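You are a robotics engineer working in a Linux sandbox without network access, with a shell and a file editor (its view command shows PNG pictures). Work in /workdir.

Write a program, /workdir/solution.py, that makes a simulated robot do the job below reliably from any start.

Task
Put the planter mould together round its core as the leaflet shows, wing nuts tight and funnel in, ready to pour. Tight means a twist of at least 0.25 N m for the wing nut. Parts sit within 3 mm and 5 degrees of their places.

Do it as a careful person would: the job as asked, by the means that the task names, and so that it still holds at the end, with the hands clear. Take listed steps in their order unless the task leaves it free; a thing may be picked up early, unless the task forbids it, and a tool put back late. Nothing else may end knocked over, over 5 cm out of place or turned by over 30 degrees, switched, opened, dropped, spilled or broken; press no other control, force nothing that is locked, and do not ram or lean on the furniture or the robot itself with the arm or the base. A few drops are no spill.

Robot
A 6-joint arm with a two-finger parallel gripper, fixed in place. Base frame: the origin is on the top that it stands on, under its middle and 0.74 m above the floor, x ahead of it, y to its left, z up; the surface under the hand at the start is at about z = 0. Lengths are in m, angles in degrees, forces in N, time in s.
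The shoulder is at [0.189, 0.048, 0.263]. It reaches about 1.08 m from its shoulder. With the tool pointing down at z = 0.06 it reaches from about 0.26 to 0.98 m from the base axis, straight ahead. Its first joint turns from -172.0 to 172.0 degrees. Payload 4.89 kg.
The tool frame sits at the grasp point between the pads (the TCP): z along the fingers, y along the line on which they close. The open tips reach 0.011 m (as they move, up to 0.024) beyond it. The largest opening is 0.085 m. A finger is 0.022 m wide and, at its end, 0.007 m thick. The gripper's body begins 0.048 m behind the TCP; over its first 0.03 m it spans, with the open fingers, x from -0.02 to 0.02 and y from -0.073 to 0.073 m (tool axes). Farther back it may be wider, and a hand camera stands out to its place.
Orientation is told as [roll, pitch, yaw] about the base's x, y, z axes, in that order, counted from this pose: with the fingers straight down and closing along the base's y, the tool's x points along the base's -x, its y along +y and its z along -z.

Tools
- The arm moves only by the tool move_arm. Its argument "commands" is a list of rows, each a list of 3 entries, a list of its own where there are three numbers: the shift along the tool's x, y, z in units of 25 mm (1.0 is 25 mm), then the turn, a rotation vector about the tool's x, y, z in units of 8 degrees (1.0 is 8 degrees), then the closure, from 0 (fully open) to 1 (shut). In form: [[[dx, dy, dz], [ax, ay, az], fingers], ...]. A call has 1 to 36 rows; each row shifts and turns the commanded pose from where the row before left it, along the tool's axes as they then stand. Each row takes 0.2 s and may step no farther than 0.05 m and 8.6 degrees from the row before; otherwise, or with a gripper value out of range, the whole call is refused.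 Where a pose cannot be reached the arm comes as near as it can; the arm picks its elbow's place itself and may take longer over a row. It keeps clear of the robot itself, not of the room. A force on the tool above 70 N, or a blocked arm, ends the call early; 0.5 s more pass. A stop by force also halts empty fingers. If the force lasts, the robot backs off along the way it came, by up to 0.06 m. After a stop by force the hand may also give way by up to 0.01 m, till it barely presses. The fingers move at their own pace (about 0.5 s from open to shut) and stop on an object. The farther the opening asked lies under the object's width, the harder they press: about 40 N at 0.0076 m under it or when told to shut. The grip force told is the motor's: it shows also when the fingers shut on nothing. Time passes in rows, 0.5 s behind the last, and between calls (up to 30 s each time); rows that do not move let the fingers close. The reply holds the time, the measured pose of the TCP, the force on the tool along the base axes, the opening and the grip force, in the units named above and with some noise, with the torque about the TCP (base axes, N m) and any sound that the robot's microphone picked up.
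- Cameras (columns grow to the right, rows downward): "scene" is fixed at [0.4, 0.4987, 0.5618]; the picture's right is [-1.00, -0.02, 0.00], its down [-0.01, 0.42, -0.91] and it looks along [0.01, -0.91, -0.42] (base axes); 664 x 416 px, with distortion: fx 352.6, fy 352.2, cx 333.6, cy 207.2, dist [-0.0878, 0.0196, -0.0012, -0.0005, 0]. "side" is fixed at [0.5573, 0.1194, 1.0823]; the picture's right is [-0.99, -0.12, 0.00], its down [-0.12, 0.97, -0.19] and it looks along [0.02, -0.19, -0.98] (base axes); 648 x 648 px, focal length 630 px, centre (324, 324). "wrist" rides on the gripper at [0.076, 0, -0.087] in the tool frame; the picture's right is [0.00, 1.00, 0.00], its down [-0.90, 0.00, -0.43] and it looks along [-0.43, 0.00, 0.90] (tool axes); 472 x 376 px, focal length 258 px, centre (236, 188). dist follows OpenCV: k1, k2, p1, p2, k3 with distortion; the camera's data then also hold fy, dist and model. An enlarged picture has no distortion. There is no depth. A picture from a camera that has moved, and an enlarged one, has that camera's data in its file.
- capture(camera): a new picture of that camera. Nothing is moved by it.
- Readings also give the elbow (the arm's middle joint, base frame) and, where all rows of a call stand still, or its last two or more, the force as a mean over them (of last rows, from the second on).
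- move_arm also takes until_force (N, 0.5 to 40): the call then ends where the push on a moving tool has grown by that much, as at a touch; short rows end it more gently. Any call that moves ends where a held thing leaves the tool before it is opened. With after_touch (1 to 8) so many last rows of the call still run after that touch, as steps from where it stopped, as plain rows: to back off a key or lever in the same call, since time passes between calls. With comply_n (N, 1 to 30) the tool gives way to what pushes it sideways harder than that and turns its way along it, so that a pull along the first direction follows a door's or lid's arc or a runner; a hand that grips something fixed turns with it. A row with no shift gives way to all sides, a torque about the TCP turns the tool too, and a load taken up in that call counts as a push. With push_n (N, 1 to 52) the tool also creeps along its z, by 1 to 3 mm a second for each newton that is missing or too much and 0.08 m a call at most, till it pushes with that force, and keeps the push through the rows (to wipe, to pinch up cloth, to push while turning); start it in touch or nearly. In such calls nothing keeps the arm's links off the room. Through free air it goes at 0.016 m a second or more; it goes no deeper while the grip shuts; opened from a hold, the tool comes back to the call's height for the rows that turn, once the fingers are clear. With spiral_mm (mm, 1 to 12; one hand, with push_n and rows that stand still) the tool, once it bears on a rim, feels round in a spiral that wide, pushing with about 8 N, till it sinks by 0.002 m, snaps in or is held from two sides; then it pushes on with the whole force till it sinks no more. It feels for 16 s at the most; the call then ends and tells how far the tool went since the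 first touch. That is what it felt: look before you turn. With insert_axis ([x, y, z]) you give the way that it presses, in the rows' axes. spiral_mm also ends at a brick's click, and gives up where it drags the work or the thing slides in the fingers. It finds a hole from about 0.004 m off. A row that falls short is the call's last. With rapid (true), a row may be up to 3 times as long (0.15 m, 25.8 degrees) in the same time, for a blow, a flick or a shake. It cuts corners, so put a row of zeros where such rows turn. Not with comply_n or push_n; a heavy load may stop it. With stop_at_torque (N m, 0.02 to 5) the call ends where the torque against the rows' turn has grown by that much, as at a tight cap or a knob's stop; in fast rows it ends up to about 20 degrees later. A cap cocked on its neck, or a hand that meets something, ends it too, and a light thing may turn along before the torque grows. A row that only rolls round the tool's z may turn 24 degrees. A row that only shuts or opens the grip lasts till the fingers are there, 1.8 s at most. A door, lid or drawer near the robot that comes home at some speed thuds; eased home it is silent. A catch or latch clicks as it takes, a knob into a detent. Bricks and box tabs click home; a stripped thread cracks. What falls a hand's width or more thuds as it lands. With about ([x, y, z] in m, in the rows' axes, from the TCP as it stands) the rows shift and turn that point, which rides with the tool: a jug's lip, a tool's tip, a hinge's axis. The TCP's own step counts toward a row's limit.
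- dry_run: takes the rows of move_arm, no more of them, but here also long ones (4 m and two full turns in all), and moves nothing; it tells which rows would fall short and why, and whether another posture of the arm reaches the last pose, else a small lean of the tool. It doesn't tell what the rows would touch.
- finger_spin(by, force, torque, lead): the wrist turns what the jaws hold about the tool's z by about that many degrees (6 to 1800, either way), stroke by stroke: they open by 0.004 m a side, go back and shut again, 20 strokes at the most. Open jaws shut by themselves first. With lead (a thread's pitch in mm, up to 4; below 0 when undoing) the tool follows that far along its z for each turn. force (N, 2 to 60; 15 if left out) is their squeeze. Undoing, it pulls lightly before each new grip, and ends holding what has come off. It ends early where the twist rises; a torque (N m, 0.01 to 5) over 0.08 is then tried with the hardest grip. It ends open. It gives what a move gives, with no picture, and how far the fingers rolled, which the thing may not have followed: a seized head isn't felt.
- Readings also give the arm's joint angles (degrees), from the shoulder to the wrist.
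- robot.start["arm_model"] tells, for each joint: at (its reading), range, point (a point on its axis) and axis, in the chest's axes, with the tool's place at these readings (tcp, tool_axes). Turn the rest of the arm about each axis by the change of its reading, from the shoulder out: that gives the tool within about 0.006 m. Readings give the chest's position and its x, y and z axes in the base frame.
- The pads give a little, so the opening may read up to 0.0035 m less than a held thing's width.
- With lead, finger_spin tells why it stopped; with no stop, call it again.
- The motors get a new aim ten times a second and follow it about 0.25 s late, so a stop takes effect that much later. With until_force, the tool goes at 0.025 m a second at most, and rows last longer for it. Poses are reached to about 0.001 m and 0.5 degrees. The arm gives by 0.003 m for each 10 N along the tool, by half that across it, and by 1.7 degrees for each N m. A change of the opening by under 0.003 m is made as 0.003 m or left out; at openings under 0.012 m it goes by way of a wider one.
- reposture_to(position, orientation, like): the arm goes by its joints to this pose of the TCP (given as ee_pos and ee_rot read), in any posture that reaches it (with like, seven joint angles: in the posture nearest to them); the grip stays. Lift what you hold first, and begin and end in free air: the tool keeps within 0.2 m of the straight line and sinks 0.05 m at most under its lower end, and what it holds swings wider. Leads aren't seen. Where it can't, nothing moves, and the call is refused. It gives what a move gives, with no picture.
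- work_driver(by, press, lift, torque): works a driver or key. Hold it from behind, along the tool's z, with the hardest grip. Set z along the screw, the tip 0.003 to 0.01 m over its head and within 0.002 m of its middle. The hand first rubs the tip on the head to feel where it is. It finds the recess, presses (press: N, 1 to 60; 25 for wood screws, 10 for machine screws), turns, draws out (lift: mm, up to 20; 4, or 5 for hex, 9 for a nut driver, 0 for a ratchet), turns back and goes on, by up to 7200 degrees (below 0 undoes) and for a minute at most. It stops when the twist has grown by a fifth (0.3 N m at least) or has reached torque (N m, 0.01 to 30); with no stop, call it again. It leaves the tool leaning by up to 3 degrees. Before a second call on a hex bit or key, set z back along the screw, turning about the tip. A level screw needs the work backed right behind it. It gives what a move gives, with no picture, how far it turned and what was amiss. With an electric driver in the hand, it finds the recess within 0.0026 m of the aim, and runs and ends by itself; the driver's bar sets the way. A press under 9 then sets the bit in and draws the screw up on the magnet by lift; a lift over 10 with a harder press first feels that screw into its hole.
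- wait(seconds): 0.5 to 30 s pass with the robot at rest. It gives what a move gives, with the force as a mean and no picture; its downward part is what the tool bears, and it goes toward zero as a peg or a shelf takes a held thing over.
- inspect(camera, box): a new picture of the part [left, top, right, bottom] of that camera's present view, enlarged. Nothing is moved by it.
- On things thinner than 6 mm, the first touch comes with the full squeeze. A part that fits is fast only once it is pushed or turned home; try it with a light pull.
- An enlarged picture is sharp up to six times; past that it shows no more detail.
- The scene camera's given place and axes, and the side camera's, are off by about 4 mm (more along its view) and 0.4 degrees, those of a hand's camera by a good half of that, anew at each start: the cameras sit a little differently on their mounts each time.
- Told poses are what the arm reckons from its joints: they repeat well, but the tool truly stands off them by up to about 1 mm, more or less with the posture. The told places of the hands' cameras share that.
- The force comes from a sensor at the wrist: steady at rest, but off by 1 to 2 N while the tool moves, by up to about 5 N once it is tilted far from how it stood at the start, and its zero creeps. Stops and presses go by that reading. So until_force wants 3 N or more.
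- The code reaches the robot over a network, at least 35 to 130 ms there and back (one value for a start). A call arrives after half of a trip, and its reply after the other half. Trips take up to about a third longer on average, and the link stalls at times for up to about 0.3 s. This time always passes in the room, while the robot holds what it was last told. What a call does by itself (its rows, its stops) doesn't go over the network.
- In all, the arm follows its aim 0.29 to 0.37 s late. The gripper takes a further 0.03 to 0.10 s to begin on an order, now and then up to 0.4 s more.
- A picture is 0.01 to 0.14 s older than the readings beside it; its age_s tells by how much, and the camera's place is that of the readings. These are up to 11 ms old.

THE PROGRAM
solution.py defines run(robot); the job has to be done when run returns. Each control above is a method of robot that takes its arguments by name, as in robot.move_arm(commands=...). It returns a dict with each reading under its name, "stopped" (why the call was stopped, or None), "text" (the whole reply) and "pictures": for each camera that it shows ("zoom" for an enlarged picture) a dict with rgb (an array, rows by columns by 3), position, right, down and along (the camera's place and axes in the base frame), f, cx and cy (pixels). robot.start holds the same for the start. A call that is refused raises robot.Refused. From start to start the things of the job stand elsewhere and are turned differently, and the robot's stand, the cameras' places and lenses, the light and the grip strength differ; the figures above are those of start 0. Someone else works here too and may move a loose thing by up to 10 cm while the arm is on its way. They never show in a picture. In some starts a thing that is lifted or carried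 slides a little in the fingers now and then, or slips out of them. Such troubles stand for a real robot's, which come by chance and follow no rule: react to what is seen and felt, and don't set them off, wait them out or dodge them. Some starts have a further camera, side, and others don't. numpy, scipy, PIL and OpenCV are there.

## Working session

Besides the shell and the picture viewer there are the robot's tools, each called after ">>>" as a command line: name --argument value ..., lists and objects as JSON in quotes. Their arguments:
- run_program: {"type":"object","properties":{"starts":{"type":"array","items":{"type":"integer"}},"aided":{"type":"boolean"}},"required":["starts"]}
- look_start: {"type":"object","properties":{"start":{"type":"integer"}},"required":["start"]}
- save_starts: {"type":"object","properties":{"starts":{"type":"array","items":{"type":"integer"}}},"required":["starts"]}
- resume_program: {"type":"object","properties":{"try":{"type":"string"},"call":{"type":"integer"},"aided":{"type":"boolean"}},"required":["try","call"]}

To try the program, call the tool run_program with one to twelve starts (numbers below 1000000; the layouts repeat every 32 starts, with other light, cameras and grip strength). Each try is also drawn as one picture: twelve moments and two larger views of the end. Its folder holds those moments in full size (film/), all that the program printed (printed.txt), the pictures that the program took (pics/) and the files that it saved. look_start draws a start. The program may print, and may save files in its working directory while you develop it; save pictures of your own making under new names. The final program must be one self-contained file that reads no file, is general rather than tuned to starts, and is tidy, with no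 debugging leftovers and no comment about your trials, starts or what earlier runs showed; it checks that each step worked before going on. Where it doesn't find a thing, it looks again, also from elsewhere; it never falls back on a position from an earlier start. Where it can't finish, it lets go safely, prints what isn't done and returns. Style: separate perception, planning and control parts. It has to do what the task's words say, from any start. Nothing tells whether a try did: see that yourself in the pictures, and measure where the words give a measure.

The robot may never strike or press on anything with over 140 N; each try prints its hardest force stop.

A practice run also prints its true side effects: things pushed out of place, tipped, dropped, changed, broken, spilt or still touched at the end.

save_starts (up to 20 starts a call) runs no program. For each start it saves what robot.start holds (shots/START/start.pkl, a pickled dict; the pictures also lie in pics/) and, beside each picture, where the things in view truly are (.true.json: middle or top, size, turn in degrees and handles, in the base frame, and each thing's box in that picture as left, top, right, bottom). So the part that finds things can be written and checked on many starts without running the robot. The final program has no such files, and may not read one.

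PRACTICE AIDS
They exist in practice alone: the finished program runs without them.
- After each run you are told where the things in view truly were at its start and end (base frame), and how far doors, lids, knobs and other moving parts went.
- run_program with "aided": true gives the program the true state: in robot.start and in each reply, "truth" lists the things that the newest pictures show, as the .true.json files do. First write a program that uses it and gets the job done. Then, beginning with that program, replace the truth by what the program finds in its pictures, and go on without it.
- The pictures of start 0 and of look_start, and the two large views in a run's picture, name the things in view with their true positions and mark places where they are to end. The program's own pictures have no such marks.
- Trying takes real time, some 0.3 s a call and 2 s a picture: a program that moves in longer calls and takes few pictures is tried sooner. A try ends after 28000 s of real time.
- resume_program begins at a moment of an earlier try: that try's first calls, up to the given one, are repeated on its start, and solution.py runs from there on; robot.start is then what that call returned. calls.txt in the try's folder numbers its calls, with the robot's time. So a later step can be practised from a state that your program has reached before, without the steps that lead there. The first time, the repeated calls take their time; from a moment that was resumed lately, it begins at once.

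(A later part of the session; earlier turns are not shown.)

```bash
cd /workdir && cat src/e1_space.py src/e2_grasps.py
```

```text
# ======================================================================================
# Planning: free space and routes
# ======================================================================================

PLINTH_POINTS = surface_points(PLINTH, 12 * MM)
PLINTH_EDGES = np.vstack([np.linspace(*ends, 100) for ends in PLINTH.vertices[PLINTH.edges[PLINTH.crease]]])
POLE, POLE_RADIUS, POLE_HEAD = np.array([-0.08, -0.17, 0.0]), 0.06, 0.815


def distance_to_links(points, starts, ends, radii):
    """The least distance between some points and some capsules."""
    along = ends - starts
    lengths = np.sum(along * along, axis=1, keepdims=True)
    ahead = along @ points.T - np.sum(along * starts, axis=1, keepdims=True)
    share = np.clip(ahead / lengths, 0, 1)
    squares = np.einsum("ij,ij->i", points, points) - 2 * starts @ points.T + share * (share * lengths - 2 * ahead)
    return np.min(np.sqrt(np.maximum(squares.min(axis=1) + np.sum(starts * starts, axis=1), 0)) - radii)


def distances_to_hand(points, opening):
    """For each box of the hand, its distance from the nearest of some points given in the tool frame."""
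    low, high = hand_boxes(opening)[..., None]
    outside = np.maximum(np.abs(np.ascontiguousarray(points.T) - (low + high) / 2) - (high - low) / 2, 0)
    return np.sqrt(np.min(np.einsum("ijk,ijk->ik", outside, outside), axis=1, initial=1.0))


class Space:
    """What stands round the arm: a cloud of points, the table top, and the wall as (normal, offset)."""

    AMPLE, ELBOW_ROOM = 0.03, np.array([20, 20, 20, 18, 18, 6]) * MM

    def __init__(self, kinematics, clouds, wall):
        self.kinematics, self.wall = kinematics, wall
        self.cloud = np.vstack([PLINTH_POINTS, PLINTH_EDGES, *clouds])
        self.tree = cKDTree(self.cloud)
        things = np.vstack(clouds + [np.array([[9.0, 0.0, 0.0]])])
        self.sparse = things[np.unique(np.floor(things / 0.015), axis=0, return_index=True)[1]]

    def room(self, joints, opening, load=None):
        """The free room round the fingers, and round the rest of the hand, the arm and a load (tool-frame points)."""
        tool, links = self.kinematics.chain(joints)
        near = self.cloud[self.tree.query_ball_point(apply(tool, np.array([0.01, 0, -0.06])), 0.125)]
        corners = apply(tool, box_corners(*hand_boxes(opening)))
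        hand = np.minimum(distances_to_hand(apply(inverse(tool), near), opening), corners[..., 2].min(axis=1))
        normal, offset = self.wall
        starts, ends, radii = (column[2:] for column in links)
        rest = [self.AMPLE, hand[2:].min(), offset - (corners @ normal).max(),
                distance_to_links(self.sparse, starts, ends, radii + self.ELBOW_ROOM),
                distance_to_links(PLINTH_POINTS, starts, ends, radii + 0.003),
                distance_to_links(POLE[None], starts[1:3] * (1, 1, 0), ends[1:3] * (1, 1, 0), np.array([0.095, 0.09])),
                np.min(np.minimum(starts[:, 2], ends[:, 2]) - radii) - 0.01,
                np.min(offset - np.maximum(starts @ normal, ends @ normal) - radii) - 0.01,
                distance_to_links(corners.reshape(-1, 3), *(column[:5] for column in links)) - 0.005,
                distance_to_links(np.array([starts[-1], ends[-1]]), *(column[:4] for column in links)) - 0.055]
        low, high = self.kinematics.swing(joints[1])
        outer = np.vstack([corners.reshape(-1, 3), ends[-3:]])
        rest += [(1 + min(joints[0] - low, high - joints[0])) * 5 * MM,
                 max(POLE_HEAD - ends[2, 2], (joints[0] + 90) * 5 * MM),
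                 *((np.linalg.norm(joints[:5] - posture) - Kinematics.BERTH) * 5 * MM for posture in self.kinematics.barred),
                 np.linalg.norm((outer - POLE)[:, :2], axis=1).min() - POLE_RADIUS]
        if load is not None:
            points = apply(tool, load)
            rest += [self.tree.query(points, distance_upper_bound=self.AMPLE)[0].min(), points[:, 2].min()]
        return min(hand[:2].min(), self.AMPLE), min(rest)

    def admits(self, pose, opening, margin):
        joints = self.kinematics.solve(pose)
        return joints is not None and min(self.room(joints, opening)) > margin


class Router:
    """Finds a short free way for the hand, and what it carries, through poses above the way's two ends."""

    LEVELS, CRUISE = (0.0, 0.03, 0.06, 0.09, 0.13, 0.18, 0.25, 0.35), 0.08

    def __init__(self, space, opening, load=None):
        self.space, self.kinematics, self.opening, self.load = space, space.kinematics, opening, load
        self.outline = np.vstack([*box_corners(*hand_boxes(opening)), *([] if load is None else [load])])

    def route(self, start, end):
        """The way's legs, each a list of poses, one a row; None if there is no way."""
        nodes = [self.kinematics.solve(pose, margin=0, bend=0) for pose in (start, end)]
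        if nodes[0] is None or nodes[1] is None:
            return None
        self.ends = [(pose[:3, 3], self._room(joints)) for pose, joints in zip((start, end), nodes)]
        off_pole = [np.r_[joints[0] - np.copysign(angle, joints[0]), joints[1:]] for joints in nodes for angle in (8, 16, 28)]
        nodes = np.array(nodes + off_pole + [joints for pose in (start, end) for joints in self._above(pose)])
        poses = np.array([self.kinematics.chain(joints)[0] for joints in nodes])
        steps = poses[:, None, :3, 3] - poses[:, :3, 3]
        lengths = np.linalg.norm(steps, axis=2) / 0.046 + np.linalg.norm(nodes[:, None] - nodes, axis=2) / 25 + 4
        high = np.array([apply(pose, self.outline)[:, 2].min() >= self.CRUISE for pose in poses])
        steep = np.linalg.norm(steps[..., :2], axis=2) < 0.03 + np.abs(steps[..., 2])
        lengths *= steep | (high & high[:, None])
        ways = itertools.chain((self._shortest(nodes, lengths.copy(), margin) for margin in (0.018, 0.008, 0.003)),
                               (self._explore(nodes, margin) for margin in (0.01, 0.003)))
        way = next(filter(None, ways), None)
        return way and [self.rows(a, b) for a, b in zip(way, way[1:])]

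    def _above(self, pose):
        """Joint angles for the pose raised, set upright, and drawn toward the middle of the arm's reach."""
        upright = swung(pose, pose[:3, 2], -UP)
        out = (pose[:3, 3] - self.kinematics.base) * (1, 1, 0)
        for level, share, turned in itertools.product(self.LEVELS, (0, 0.15, 0.4, 1), (pose, upright)):
            joints = self.kinematics.solve(shift(*(share * (unit(out) * 0.5 - out) + level * UP)) @ turned, 1.0, 8.0)
            if joints is not None and (turned is pose or gap(pose, upright)[1] > 3):
                low, high = self.kinematics.swing(joints[1])
                yield np.r_[np.clip(joints[0], low + 6, high - 6), joints[1:]]

    def _shortest(self, nodes, lengths, margin):
        """Takes the shortest way and checks it, striking out what is blocked and shunning its like, till one is free."""
        free = set()
        for _ in range(150):
            before, way = dijkstra(lengths, indices=1, return_predecessors=True)[1], [0]
            while before[way[-1]] >= 0:
                way.append(before[way[-1]])
            if way[-1] != 1:
                return None
            for a, b in [(a, a) for a in way[1:-1]] + list(zip(way, way[1:])):
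                if (a, b) not in free and not self._leg_is_free(nodes[a], nodes[b], margin):
                    lengths[[a, b]] *= 1.0 + 0.2 * (np.array([[a], [b]]) > 1) if a != b else 0
                    lengths[a, b] = lengths[b, a] = 0
                    lengths[:, [a, b]] = lengths[[a, b]].T
                    break
                free.add((a, b))
            else:
                return list(nodes[way])
        return None

    def _explore(self, nodes, margin):
        """Grows trees of free legs from the way's two ends, toward random postures, till they meet."""
        random, trees = np.random.default_rng(0), ([[nodes[0]]], [[nodes[1]]])
        for side in (0, 1) * 200:
            aim = np.clip(random.choice(nodes) + random.normal(0, 12, 6), nodes.min(axis=0), nodes.max(axis=0))
            branch = min(trees[side], key=lambda way: self._length(way[-1], aim))
            tip = branch[-1] + (aim - branch[-1]) * min(1.0, 12 / self._length(branch[-1], aim))
            if self._leg_is_free(branch[-1], tip, margin):
                trees[side].append(branch + [tip])
                facing = min(trees[1 - side], key=lambda way: self._length(way[-1], tip))
                if self._leg_is_free(tip, facing[-1], margin):
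                    return self._shortened((branch + [tip] + facing[::-1])[::-1 if side else 1], margin)
        return None

    def _shortened(self, way, margin):
        if len(way) < 3:
            return way
        ahead = next((k for k in range(len(way) - 1, 1, -1) if self._leg_is_free(way[0], way[k], margin)), 1)
        return way[:1] + self._shortened(way[ahead:], margin)

    @staticmethod
    def _length(a, b):
        """Roughly how many centimetres the hand goes between two postures."""
        return np.abs(b - a) @ (0.8, 0.8, 0.6, 0.4, 0.3, 0.12) + 1e-9

    def _room(self, joints):
        return min(self.space.room(joints, self.opening, self.load))

    def _leg_is_free(self, a, b, margin):
        """Near the way's ends less room is asked: about what there is at the end, and more with the distance from it."""
        count, growth = 1 + int(self._length(a, b)), min(0.25, 25 * margin)
        for k in sorted(range(1, count + 1), key=lambda k: -(k & -k)):
            joints = a + (b - a) * k / count
            place = self.kinematics.chain(joints)[0][:3, 3]
            near_ends = [room - 0.3 * abs(room) - 0.5 * MM + growth * np.linalg.norm((place - at) * (1, 1, 0.1))
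                         for at, room in self.ends]
            if self._room(joints) < min(margin, *near_ends):
                return False
        return True

    def rows(self, a, b):
        """The poses, one a row, along which the joints go evenly from one posture to another."""
        count = 1
        while True:
            shares = np.arange(count + 1) / count
            shares -= 0.08 * np.sin(2 * np.pi * shares)
            poses = [self.kinematics.chain(a + (b - a) * share)[0] for share in shares]
            excess = max(np.max(np.divide(gap(p, q), (0.046, 8.0))) for p, q in zip(poses, poses[1:]))
            if excess <= 1:
                return poses[1:]
            count = max(count + 1, int(count * excess))


# ======================================================================================
# Planning: grasps, and the transfers that bring a part to its place
# ======================================================================================

class Pinch:
    """Where the pads may take a part (mm): the middle, the line of closing, the width there, how far the
    tips go past the middle, the play when open, the most slant against the part's axis, a cost, and how far
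    below the middle the part has a ledge."""

    def __init__(self, middle, across, width, depth, play, slant=180, cost=0, ledge=np.inf):
        self.middle, self.across = np.array(middle, float) * MM, np.array(across, float)
        self.width, self.depth, self.opening = width * MM, depth * MM, min((width + play) * MM, FULL_OPENING)
        self.slant, self.cost, self.ledge = slant, cost, ledge * MM


def directions(count, first=0.0, full=180.0):
    return [turn("z", first + k * full / count)[:3, 0] for k in range(count)]


PINCHES = {
    FOOT: [Pinch((0, 0, 18), way, 50.3, 6, 14, ledge=7) for way in directions(4, 22.5)]
    + [Pinch(62 * way + 4 * UP, UP, 9, 5.5, 18, cost=60) for way in directions(4, 45, full=360)],
    CORE: [Pinch((0, 0, 51), way, 12, 8, 20) for way in directions(12)]
    + [Pinch((0, 0, 26), way, 35, 9, 20, cost=25) for way in directions(12)] + [Pinch((0, 0, 30), UP, 60, 4, 14, cost=60)],
    SIDE: [Pinch((-0.5, 0, 60.5), (1, 0, 0), 19, 5, 12, slant=2),
           Pinch((-0.5, 0, 57), (1, 0, 0), 20, 8, 20, slant=40, cost=25, ledge=9),
           Pinch((-0.5, 0, 38), (0, 1, 0), 64.8, 8, 18, cost=30),
           Pinch((-0.5, 0, 16), (0, 1, 0), 64.8, 8, 18, cost=60),
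           Pinch((-0.5, 0, 22), (0, 1, 0), 64.8, 4.5, 18, cost=90),
           Pinch((0, 0, 33), (0, 0, 1), 66, 7, 14, cost=60)]
    + [Pinch((-2.7, 15 * side, 57), (0.924, 0.383 * side, 0), 16.6, 8, 22, slant=55, cost=25, ledge=9) for side in (1, -1)],
    COLLAR: [Pinch(44.6 * way + 28 * UP, way, 6.9, 6.5, 16, slant=55) for way in directions(24, full=360)],
    BAR: [Pinch((x, 0, 8), (0, 1, 0), 33.7, 5.5, 20, cost=abs(x) / 2) for x in (0, 25, -25, 50, -50)]
    + [Pinch((x, y, 7), UP, 13.9, 5, 14, cost=60) for x in (-25, 25) for y in (-10, 10)],
    NUT: [Pinch((0, 0, 14.5), turn("y", angle)[:3, 0], 42, 8, 14, cost=6 * abs(angle)) for angle in (0, -12, 12)]
    + [Pinch((0, 0, 7), (0, 1, 0), 17.8, 4.5, 14, slant=30, cost=40)],
    FUNNEL: [Pinch((0, 0, 41), way, 52, 8, 18) for way in directions(12)]
    + [Pinch((0, 0, 5), way, 14.6, 4, 16, cost=40) for way in directions(6)],
}


class Grasp:
    """A pinch, the tool's pose in the part's frame, and a cost."""

    def __init__(self, kind, pinch, tool, cost):
        self.kind, self.pinch, self.tool, self.cost = kind, pinch, tool, cost
        self.slant = np.degrees(np.arccos(np.clip(-tool[2, 2], -1, 1)))

    @property
    def load(self):
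        return apply(inverse(self.tool), self.kind.points[::3])

    @cached_property
    def fits(self):
        """Whether the hand, open and shut, keeps clear of the part that it takes."""
        points = apply(inverse(self.tool), self.kind.points)
        wide, shut = (distances_to_hand(points, w) for w in (self.pinch.opening, self.pinch.width))
        return wide.min() > 2.5 * MM and shut[2:].min() > 4 * MM


def grasps_of(part):
    """The ways to take a part as it lies: from above or tilted about the line of closing, which is level or, for
    a stray part, may slope with it. Close to the ground or a ledge, a tilted hand takes it with its pads' lower corners.
    The wings of a lying nut offer those little hold, so there a tilt costs more.
    """
    kind, pose, local, ground, grasps = part.kind, part.pose, inverse(part.pose), max(0, part.points[:, 2].min()), []
    for pinch, sloping in itertools.product(PINCHES[kind], range(1 + part.stray)):
        across, middle = pose[:3, :3] @ pinch.across, apply(pose, pinch.middle)
        slope = 90 - angle_between(across, UP)
        if not (3 < abs(slope) < 72 if sloping else abs(slope) < 18.6):
            continue
        above = frame(pos=middle) @ turn("z", heading(across) - 90) @ turn("x", slope * sloping) @ TOOL_DOWN
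        height = min(middle[2] - ground, pinch.ledge if pose[2, 2] > 0.8 else np.inf) - 1.6 * MM
        for tilt in range(-60, 61, 2 if kind is NUT else 5):
            c, s = np.cos(np.radians(tilt)), abs(np.sin(np.radians(tilt))) + 1e-9
            depth = min(pinch.depth, max((height - PAD_HALF * s) / c, 0.9 * height / (s + c)))
            inside = min(PAD_HALF, (height - depth * c + 1e-9) / s)
            tool = above @ turn("y", tilt) @ shift(np.sign(tilt) * (PAD_HALF - inside), 0, depth - finger_reach(pinch.width))
            cost = pinch.cost + 1.5 * max(0, abs(tilt) - 8) * (kind is NUT and abs(pose[2, 2]) < 0.5)
            if min(depth, inside) > 3.3 * MM:
                grasps += [Grasp(kind, pinch, local @ tool @ turn("z", roll), cost) for roll in (0, 180)]
    return [grasp for grasp in grasps if grasp.slant <= grasp.pinch.slant]


def backed_off(tool, distance):
    return tool @ shift(z=-distance)


class Stop:
    """A pose for a part to be taken from or put in: how far above it the part is clear of everything,
    how far the tool may be tilted there, the ways to take the part from there, and where it settles once let go."""

    def __init__(self, pose, entry=0.0, tilt=65, cost=0.0, grasps=None, settled=None):
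        self.pose, self.entry, self.tilt, self.cost, self.grasps = pose, entry, tilt, cost, grasps
        self.settled = settled or self


class Planner:
    """Finds a grasp that suits both where a part lies and where it is to go, by way of the table if need be."""

    APPROACH, HOVER, EFFORT = 0.055, 0.008, 6000
    STEADY_RESTS = {CORE: [0, 1], SIDE: [0, 1, 2, 3], NUT: [0, 1], FUNNEL: [1, 3]}
    LEANS = {FOOT: [turn(axis, angle) for axis in "xy" for angle in (-35, 35)], BAR: [turn("x", -50), turn("x", 50)]}

    def __init__(self, space, part, goals, spots, shunned=(), unfit=()):
        """Shunned are tool poses that have failed to take the part; unfit are pinches that have failed to seat it."""
        self.space, self.goals, self.shunned, self.unfit = space, goals, list(shunned), unfit
        self.start = Stop(part.pose, entry=0.017, tilt=76 if part.stray else 65, grasps=grasps_of(part))
        self.stages, self.ratings, self.onward, self.effort = [], {}, {}, 0
        for rest in self.STEADY_RESTS.get(part.kind, [0]):
            grasps = grasps_of(Part(part.kind, part.kind.rests[rest]))
            self.stages += [Stop(part.kind.lying(rest, x, y, yaw), cost=8 * rank + 10 * rest, grasps=grasps)
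                            for rank, (x, y) in enumerate(spots) for yaw in range(0, 360, 30)]
        self.stages += [Stop(part.kind.grounded(flat.pose @ lean), cost=flat.cost + 60, grasps=[], settled=flat)
                        for lean in self.LEANS.get(part.kind, []) * part.stray for flat in self.stages]

    def first_transfer(self):
        """(grasp, stop) for the first of as few transfers as may be; None if there is no way."""
        for count in (1, 2, 3):
            for _ in range(4):
                found = self._transfer(self.start, count, choices=10)
                if found is None:
                    break
                grasp, stop = found
                lifted, hovering = (shift(z=s.entry + self.HOVER) @ s.pose @ grasp.tool for s in (self.start, stop))
                if Router(self.space, grasp.pinch.width, grasp.load).route(lifted, hovering):
                    return found
                self.shunned.append(self.start.pose @ grasp.tool)
        return None

    def _leads_on(self, stage, count):
        if (stage, count) not in self.onward:
            self.onward[stage, count] = count == 0 or self._transfer(stage, count, choices=1) is not None
        return self.onward[stage, count]

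    def _transfer(self, start, count, choices):
        """The best of the first few pairs of grasp and stop from which the goal is reached in count transfers."""
        grasps, stops = start.grasps, self.goals if count == 1 else self.stages
        if not grasps or not stops:
            return None
        tools = np.array([grasp.tool for grasp in grasps])
        picks, places = start.pose @ tools, np.array([stop.pose for stop in stops])[:, None] @ tools
        costs = self._awkwardness(picks, start.tilt) + self._awkwardness(places, np.array([[stop.tilt] for stop in stops]))
        costs += [grasp.cost for grasp in grasps] + np.array([[stop.cost] for stop in stops])
        costs += np.random.default_rng(0).random(costs.shape)
        for tool in self.shunned:
            costs += [60 * (gap(pick, tool)[1] < 20) for pick in picks]
        found = [(np.inf, None)]
        for j, i in zip(*np.unravel_index(np.argsort(costs, axis=None), costs.shape)):
            if costs[j, i] >= min(cost for cost, _ in found) or len(found) > choices:
                break
            if self.onward.get((stops[j].settled, count - 1), True) and self.ratings.get((grasps[i], stops[j]), True):
                taking = self._rating(grasps[i], start)
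                putting = taking and self._rating(grasps[i], stops[j])
                if putting and self._leads_on(stops[j].settled, count - 1):
                    swing = 0.04 * abs(taking[1][5] - putting[1][5])
                    found.append((costs[j, i] + taking[0] + putting[0] + swing, (grasps[i], stops[j])))
        return min(found, key=lambda entry: entry[0])[1]

    @staticmethod
    def _awkwardness(tools, most_tilt):
        """The cost of tool poses for being tilted, the more so with the camera on the lower side."""
        share = np.degrees(np.arccos(np.clip(-tools[..., 2, 2], -1, 1))) / most_tilt
        return np.where(share > 1, np.inf, 65 * share * (1 + share) + 40 * np.maximum(-tools[..., 2, 0], 0) ** 2)

    def _rating(self, grasp, stop):
        if (grasp, stop) not in self.ratings:
            self.ratings[grasp, stop] = self._rate(grasp, stop)
        return self.ratings[grasp, stop]

    def _rate(self, grasp, stop):
        """A penalty for being cramped or stretched, and the joint angles; None if the hand cannot get there."""
        tool, opening = stop.pose @ grasp.tool, grasp.pinch.opening
        heights = apply(tool, box_corners(*hand_boxes(opening)))[..., 2]
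        if heights[:2].min() < 1.0 * MM or heights[2:].min() < 4 * MM or (stop.grasps is None and grasp.pinch in self.unfit):
            return None
        poses = [tool, shift(z=stop.entry + self.HOVER) @ tool, backed_off(tool, 0.02), backed_off(tool, self.APPROACH)]
        solutions = list(itertools.takewhile(lambda joints: joints is not None,
                                             (self.space.kinematics.solve(pose, margin=6.0) for pose in poses)))
        if len(solutions) < len(poses) or self.effort > self.EFFORT:
            return None
        self.effort += 1
        least = 1.0
        for joints, width in [(solutions[0], grasp.pinch.width)] + [(joints, opening) for joints in solutions]:
            fingers, rest = self.space.room(joints, width)
            if fingers < 0.9 * MM or rest < 4 * MM:
                return None
            least = min(least, rest)
        stretch = max(0.0, 30 - min(joints[2] for joints in solutions))
        return (1500 * max(0.0, 0.02 - least) + stretch, solutions[0]) if grasp.fits else None
```

```bash
cd /workdir && cat runs/059_start1200/calls.txt; cat runs/059_start1200/printed.txt; cat runs/059_start2064/printed.txt; ls runs | tail -20; sed -n 455,570p runs/048_start1172/log.txt | cut -c1-260
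```

```text
1 0.1 s capture
2 4.5 s move_arm
3 5.7 s move_arm
joints [-94. -85.  69. -16.  90. -94.]
13 [-88. -62.  95.  33.  90. -92.] 
1 [-90. -59.  96.  37.  90. -94.] the arm fell short
the hand did not pass over the base
end [-90. -59.  96.  37.  90. -94.]
joints [-111.  -90.   46.  -44.   90. -111.]
20 [ -88.  -62.   95.   33.   90. -108.] 
1 [ -87.  -58.   96.   38.   90. -107.] the arm fell short
the hand did not pass over the base
end [ -87.  -58.   96.   38.   90. -107.]
048_start1194
048_start1200
048_start1207
048_start1211
048_start1214
053_start1200
054_start1200
054_start1424
054_start2064
054_start2096
055_start1200
056_start1200
056_start1424
056_start2064
057_start1200
058_start1152
059_start1200
059_start1488
059_start2000
059_start2064
 494   858  109    mv 3  z150.1 off [-0.2 -0.2  1.9  0.1 -0.   1. ] F [ 0.7 -0.5  1.1] Tz 0.32 w16.6 q6 36 
 495   859  109    mv 3  z150.1 off [-0.2 -0.1  1.9  0.1 -0.   0.8] F [-0.9  0.8  1.4] Tz 0.39 w16.9 q6 40 
 496   860  109    mv 3  z150.1 off [-0.2 -0.1  1.9  0.1 -0.   0.9] F [ 0.7 -1.3  0.6] Tz 0.46 w16.9 q6 43 
 497   862  109    mv 3  z150.1 off [-0.2 -0.1  1.9  0.1  0.1  1.1] F [ 0.5 -0.7  0.7] Tz 0.52 w17.3 q6 46 
 497   862  109   TIGHT True 0.53
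 498   863  109    mv 1  z150.1 off [-0.2 -0.1  1.9  0.1  0.1  0.1] F [ 0.5 -0.2  0.6] Tz -0.02 w54.0 q6 48 
 500   866  110   fit o160 locate_mould plat 0.87  [-0.5 -0.3  0.1  0.   0.  -0.1]
 501   866  110   nut o161 [(0.74), (0.38), (0.35)] [-0.8  0.4 -7.6  0.7 -1.3 -0. ]
 501   866  110 ## A wing nut is down and tight at 0.53 N m.
 501   866  110 == ADVANCE wing nut rss 398
 502   870  110  see [ 824. -430.    8.] 0.28 True tilt 0
 504   870  111   rec o162 0.81 wing@824,-431,8 y140 r1 like 0.93
 505   870  112   rec - 0.10 core@1056,-224,17 y-15 r1 like 0.52
 505   870  112  observed o163 eye [ 754. -412.  284.]  foreign 461 | funn@375,-179,23 y0 r0, wing@824,-431,8 y140 r1
 505   870  113  plan width 42 slant 77 tilt 20>77 final effort 161
 507   879  113   fit o164 pick wing 0.73/0.76  [-0.1  0.2 -1.2 -1.  -1.7 -0.3]
 508   882  113    mv 9 {'until_force': 8} z45.9 off [ 0.6  0.5  0.4  0.  -0.4  0. ] F [ 0.7 -0.4  1. ] Tz 0.01 w57.2 q6 96 
 509   884  113    mv 6 {'until_force': 8} z26.2 off [ 0.7 -0.4  0.7  0.1 -0.2  0. ] F [ 0.  -0.4  0.9] Tz 0.01 w57.2 q6 96 
 510   886  113    mv 7 {'until_force': 4} z20.9 off [ 0.6  0.  -0.   0.  -0.3  0.1] F [-0.2  0.2  3.5] Tz 0.01 w51.1 q6 96 STOP stopped in row 7: the force on the tool changed by as much a
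 511   887  113    mv 1  z21.7 off [ 0.5  0.  -1.7  0.  -0.3  0.1] F [0.3 0.  1. ] Tz 0.02 w56.5 q6 96 
 512   888  113    mv 1  z24.0 off [ 0.6  0.  -1.1  0.  -0.3  0.1] F [ 0.1 -0.2  0.6] Tz 0.00 w56.5 q6 96 
 513   889  113    mv 1  z23.0 off [ 0.8 -0.3 -1.5  0.  -0.3  0.1] F [-0.1 -0.3  0.3] Tz 0.02 w56.5 q6 96 
 514   890  113    mv 1  z23.1 off [ 0.8 -0.3 -1.4  0.  -0.3  0.1] F [ 0.4 -0.3  1.2] Tz 0.01 w42.1 q6 96 
 515   892  113    mv 1  z23.1 off [ 0.8 -0.3 -1.4  0.  -0.3  0.1] F [0.1 0.1 1.1] Tz 0.02 w42.1 q6 96 
 519   902  114   fit o165 held wing 0.74/0.74  [ 0.4  0.5 -0.9 -0.5 -0.4 -0.5]
 520   902  114   fit o166 locate_mould plat 0.68/0.70  [-0.  -1.7 -0.2  0.   0.  -0. ]
 520   902  114 ## Trying again: the wing nut has slid too far in the fingers.
 521   903  114    mv 1  z162.5 off [ 0.4  0.5  0.1 -0.1  0.3  0. ] F [1.8 0.5 2.5] Tz 0.18 w42.1 q6 2 
 524   914  115    mv 11 {'until_force': 5} z22.9 off [-0.3  0.1  0.4 -0.2  0.1  0.1] F [-0.1 -0.3  1.3] Tz 0.02 w42.1 q6 96 
 525   915  115    mv 1  z22.8 off [-0.3  0.1  0.3 -0.2  0.1  0.1] F [ 0.2 -0.3  1. ] Tz 0.02 w56.2 q6 96 
 526   917  115 == ADVANCE wing nut rss 398
 527   919  115  see [ 823. -431.    6.] 0.33 True tilt 0
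 529   919  115   rec o167 0.72 wing@822,-429,8 y140 r2 like 0.92
 529   919  116  observed o168 eye [ 882. -371.  330.]  foreign 461 | funn@375,-179,23 y0 r0, wing@822,-429,8 y140 r2
 530   922  116  see [ 822. -429.    8.] 0.28 True tilt 0
 532   922  116   rec o169 0.77 wing@822,-429,7 y141 r2 like 0.92
 532   922  116  observed o170 eye [ 872. -378.  283.]  foreign 461 | funn@375,-179,23 y0 r0, wing@822,-429,7 y141 r2
 532   922  118  plan width 42 slant 71 tilt 26>71 final effort 206
 534   933  119   fit o171 pick wing 0.82/0.82  [-0.1 -0.  -0.7  1.8  0.8 -0.6]
 535   935  119    mv 8 {'until_force': 8} z45.5 off [ 0.2 -0.1  0.4 -0.3  0.1 -0.1] F [ 0.6 -0.6  1. ] Tz 0.01 w55.4 q6 -80 
 536   937  119    mv 6 {'until_force': 8} z26.7 off [ 0.1  0.6  0.5 -0.1  0.1 -0.1] F [ 0.4 -1.   0.8] Tz -0.01 w55.4 q6 -81 
 537   939  119    mv 6 {'until_force': 4} z20.9 off [ 0.1 -0.5  0.1 -0.1  0.1 -0.1] F [ 0.  -0.8  1.2] Tz -0.01 w55.4 q6 -81 STOP stopped in row 6: the force on the tool changed by as much a
 538   940  119    mv 1  z22.8 off [-0.   0.1 -0.   0.   0.  -0.1] F [ 0.7 -1.   0.7] Tz -0.02 w56.2 q6 -81 
 539   942  119    mv 1  z22.8 off [-0.2  0.6 -0.1  0.   0.  -0.1] F [ 0.2 -0.6  0.7] Tz 0.01 w56.2 q6 -81 
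 540   943  119    mv 1  z22.7 off [ 0.1  0.3 -0.3  0.   0.  -0.1] F [ 0.3 -0.4  0.4] Tz 0.00 w56.2 q6 -81 
 541   944  119    mv 1  z23.1 off [-0.3 -0.2  0.1  0.1 -0.1 -0.1] F [ 0.4 -1.2  0.9] Tz 0.00 w41.8 q6 -81 
 542   945  119    mv 1  z23.1 off [-0.3 -0.2  0.1  0.1 -0.1 -0.1] F [ 0.3 -0.9  0.9] Tz 0.00 w41.8 q6 -81 
 546   956  119    mv 3  z153.1 off [-0.4  0.1 -0.5 -0.2  0.2  0.1] F [ 0.4 -3.5  1.3] Tz 0.37 w41.8 q6 5 
 547   956  119   fit o172 held wing 0.85  [-0.1 -1.2 -1.5  0.8  0.9  0.2]
 548   956  119   fit o173 locate_mould plat 0.81/0.74  [-0.8  1.5 -0.8  0.   0.  -0.2]
 548   956  119 ## Trying again: the wing nut has slid too far in the fingers.
 549   958  119    mv 1  z164.8 off [-0.4  0.1 -0.3 -0.2  0.2  0.1] F [ 0.8 -3.7  0.8] Tz 0.32 w41.8 q6 5 
 552   970  120    mv 11 {'until_force': 5} z23.1 off [-0.3  0.7  0.2 -0.2  0.1 -0. ] F [ 0.2 -1.1  1.3] Tz 0.00 w41.8 q6 -81 STOP stopped in row 11: the force on the tool changed by as much 
 553   971  120    mv 1  z23.1 off [-0.3  0.7  0.2 -0.2  0.1 -0. ] F [ 0.5 -0.8  0.5] Tz 0.00 w56.5 q6 -81 
 554   973  120 == ADVANCE wing nut rss 398
 555   975  120  see [ 822. -430.    6.] 0.33 True tilt 0
 557   975  121   rec o174 0.76 wing@822,-431,7 y140 r2 like 0.90
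 557   975  121  observed o175 eye [ 763. -489.  330.]  foreign 461 | funn@375,-179,23 y0 r0, wing@822,-431,7 y140 r2
 558   978  121  see [ 822. -431.    7.] 0.28 True tilt 0
 560   978  122   rec o176 0.74 wing@822,-431,8 y140 r2 like 0.90
 560   978  122  observed o177 eye [ 803. -498.  284.]  foreign 461 | funn@375,-179,23 y0 r0, wing@822,-431,8 y140 r2
 560   978  124  plan width 42 slant 62 tilt 36>62 final effort 444
 563   991  125   fit o178 pick wing 0.79/0.79  [-0.4  0.8 -1.6  1.1  1.7  0.1]
 564   995  125    mv 13 {'until_force': 8} z45.1 off [-0.2  0.1  0.3 -0.   0.1  0.1] F [ 0.4 -0.7  1. ] Tz 0.00 w56.5 q6 81 
 565   997  125    mv 6 {'until_force': 8} z25.0 off [-0.8  0.4  0.5 -0.2  0.3  0.2] F [ 0.5 -0.9  0.8] Tz -0.01 w56.5 q6 81 
 566   999  125    mv 7 {'until_force': 4} z18.9 off [-0.6  0.2  0.2 -0.1  0.3  0.2] F [ 0.7 -0.3  1.6] Tz 0.00 w56.9 q6 81 STOP stopped in row 7: the force on the tool changed by as much a
 567  1000  125    mv 1  z21.1 off [-0.6  0.3 -0.  -0.2  0.3  0.2] F [ 0.5 -0.3  0.9] Tz -0.02 w56.5 q6 81 
 568  1001  125    mv 1  z21.3 off [-0.5  0.3  0.2 -0.1  0.3  0.2] F [ 0.2 -1.   0.9] Tz -0.02 w43.2 q6 81 
 569  1002  125    mv 1  z21.3 off [-0.5  0.3  0.2 -0.1  0.3  0.2] F [ 0.5 -0.9  0.9] Tz -0.01 w43.2 q6 81 
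 572  1012  125    mv 22  z165.0 off [ 0.  0.  0. -0. -0. -0.] F [ 1.1  5.5 11.3] Tz -0.15 w42.8 q6 -2 STOP stopped in row 20: the force on the tool passed its limit at
 572  1012  125    TEXT stops so far: 1, the hardest at 123 N / stopped in row 20: the force on the tool passed its limit at 123 N (the readings are from after the stop); the commanded pose is now the measured one q [-59.  43.  94.  58.  34.  -2.] want [ 574. 
 572  1012  125 ## Trying again: stopped on the way: stopped in row 20: the force on the tool passed its limit at 123 N (the readings are from after the stop); the commanded pose is now the measured one.
 573  1013  125    mv 1  z174.7 off [ 0.   0.1 -0.3  0.4 -0.3  0.2] F [ 1.8 -0.7  2.5] Tz 0.16 w42.8 q6 -3 
 576  1024  126    mv 11 {'until_force': 5} z21.0 off [ 0.   0.  -0.1  0.   0.1 -0. ] F [ 0.7 -1.   1.6] Tz 0.00 w42.8 q6 81 STOP stopped in row 11: the force on the tool changed by as much 
 577  1025  126    mv 1  z21.0 off [ 0.   0.1 -0.1  0.   0.1 -0. ] F [ 0.5 -0.7  1. ] Tz 0.00 w56.5 q6 81 
 578  1027  126 == ADVANCE wing nut rss 398
 579  1029  126  see [ 823. -428.    6.] 0.33 True tilt 0
 581  1029  126   rec o179 0.62 wing@824,-428,8 y143 r2 like 0.88
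 581  1029  126  observed o180 eye [ 845. -347.  329.]  foreign 461 | funn@375,-179,23 y0 r0, wing@824,-428,8 y143 r2
 582  1034  127  see [ 824. -428.    8.] 0.28 True tilt 20
 584  1034  127   rec o181 0.67 wing@824,-428,8 y142 r2 like 0.91
 584  1034  128  observed o182 eye [ 801. -326.  272.]  foreign 461 | funn@375,-179,23 y0 r0, wing@824,-428,8 y142 r2
 584  1034  130  plan width 42 slant 56 tilt 42>56 final effort 445
 586  1042  130   fit o183 pick wing 0.80/0.85  [ 0.4 -0.2 -1.1 -0.4 -1.3  0.6]
 587  1046  130    mv 12 {'until_force': 8} z44.9 off [ 0.  -0.8 -0.2 -0.3  0.1  0.4] F [ 0.5 -0.9  0.9] Tz 0.00 w56.5 q6 -97 
 588  1048  130    mv 5 {'until_force': 8} z26.1 off [ 0.3 -0.6 -0.7 -0.3 -0.1  0.2] F [ 0.7 -0.8  1. ] Tz -0.01 w56.5 q6 -97 
 589  1050  130    mv 6 {'until_force': 4} z20.8 off [ 0.1 -0.5  0.1 -0.2  0.   0.3] F [ 0.5 -1.6  1.9] Tz -0.01 w56.5 q6 -97 STOP stopped in row 6: the force on the tool changed by as much a
 590  1051  130    mv 1  z22.9 off [ 0.  -0.6 -0.  -0.3 -0.1  0.2] F [ 0.1 -1.4  0.6] Tz 0.00 w56.5 q6 -97 
 591  1052  130    mv 1  z23.2 off [ 0.  -0.4  0.3 -0.2  0.   0.3] F [ 0.4 -1.5  1. ] Tz 0.00 w43.2 q6 -97 
 592  1054  130    mv 1  z23.2 off [ 0.  -0.4  0.3 -0.2  0.   0.3] F [ 0.2 -1.   1. ] Tz 0.01 w43.2 q6 -97 
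 597  1071  140   fit o184 held wing 0.83/0.83  [ 0.5  0.1 -0.8  0.2 -0.4 -0. ]
 598  1071  140   fit o185 locate_mould plat 0.69/0.71  [ 0.4  0.7 -0.3  0.   0.  -0.1]
 598  1071  140 ## Trying again: the wing nut has slid too far in the fingers.
 599  1073  140    mv 1  z165.0 off [-0.6 -0.1 -0.7 -0.3  0.1  0.1] F [ 1.5 -1.7  2. ] Tz 0.22 w43.2 q6 -135 
 603  1084  140    mv 11 {'until_force': 5} z22.9 off [-1.  -0.5  2.  -0.1  0.1  0.1] F [-0.4 -0.7  4.4] Tz 0.02 w43.2 q6 -96 
 604  1086  140    mv 1  z21.0 off [-1.  -0.6  0.1 -0.1  0.1  0.1] F [ 0.3 -1.1  1.1] Tz 0.01 w55.4 q6 -96 
 605  1087  140 == ADVANCE wing nut rss 398
 606  1089  140  see [ 823. -429.    6.] 0.33 True tilt 1
 608  1089  141   rec o186 0.76 wing@824,-429,8 y141 r2 like 0.90
 608  1089  141  observed o187 eye [ 764. -488.  331.]  foreign 461 | funn@375,-179,23 y0 r0, wing@824,-429,8 y141 r2
 609  1094  142  see [ 824. -429.    8.] 0.28 True tilt 20
 611  1094  142   rec - 0.25 core@1082,-229,17 y119 r1 like 0.73
 612  1094  143   rec o188 0.75 wing@823,-429,7 y142 r2 like 0.86
 612  1094  143  observed o189 eye [ 708. -492.  261.]  foreign 461 | funn@375,-179,23 y0 r0, wing@823,-429,7 y142 r2
 612  1094  145  plan width 42 slant 83 tilt 14>83 final effort 288
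 614  1103  145   fit o190 pick wing 0.76/0.76  [ 0.7  0.8 -1.  -0.8  0.1  0.6]
 615  1106  145    mv 8 {'until_force': 8} z46.2 off [-0.6 -0.6  0.7 -0.3  0.   0.1] F [ 0.1 -0.1  1. ] Tz 0.02 w55.4 q6 106 
 616  1108  145    mv 6 {'until_force': 8} z25.7 off [-0.  -0.2  0.5 -0.6  0.1  0.2] F [ 0.2 -0.3  0.7] Tz 0.02 w55.4 q6 106 
 617  1110  145    mv 6 {'until_force': 4} z20.0 off [-0.3 -0.5  0.1 -0.5  0.1  0.2] F [-0.1 -0.5  1.6] Tz 0.00 w56.2 q6 106 STOP stopped in row 6: the force on the tool changed by as much a
 618  1111  145    mv 1  z22.0 off [ 0.2 -0.3 -0.  -0.6  0.1  0.2] F [-0.1 -0.3  0.5] Tz 0.02 w55.4 q6 106 
 619  1112  145    mv 1  z22.3 off [-0.6 -0.4  0.2 -0.3  0.4  0.3] F [ 0.4 -0.9  1. ] Tz -0.01 w55.4 q6 106 
 620  1113  145    mv 1  z22.0 off [ 0.3 -0.2  0.1 -0.4  0.3  0.3] F [ 0.4 -0.8  0.9] Tz 0.00 w55.4 q6 106 
 621  1114  145    mv 1  z22.2 off [ 0.1 -0.3  0.3 -0.   0.   0.3] F [ 0.4 -0.4  1.1] Tz 0.00 w42.5 q6 105 
 622  1116  145    mv 1  z22.2 off [-0.  -0.3  0.3 -0.   0.   0.3] F [ 0.2 -0.5  1. ] Tz -0.01 w42.5 q6 105 
 626  1126  146   fit o191 held wing 0.77/0.77  [-0.1  0.6 -1.   0.5  0.1  0.4]
 627  1126  146   fit o192 locate_mould plat 0.77/0.73  [-0.3 -1.1 -0.1  0.   0.   0. ]
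```

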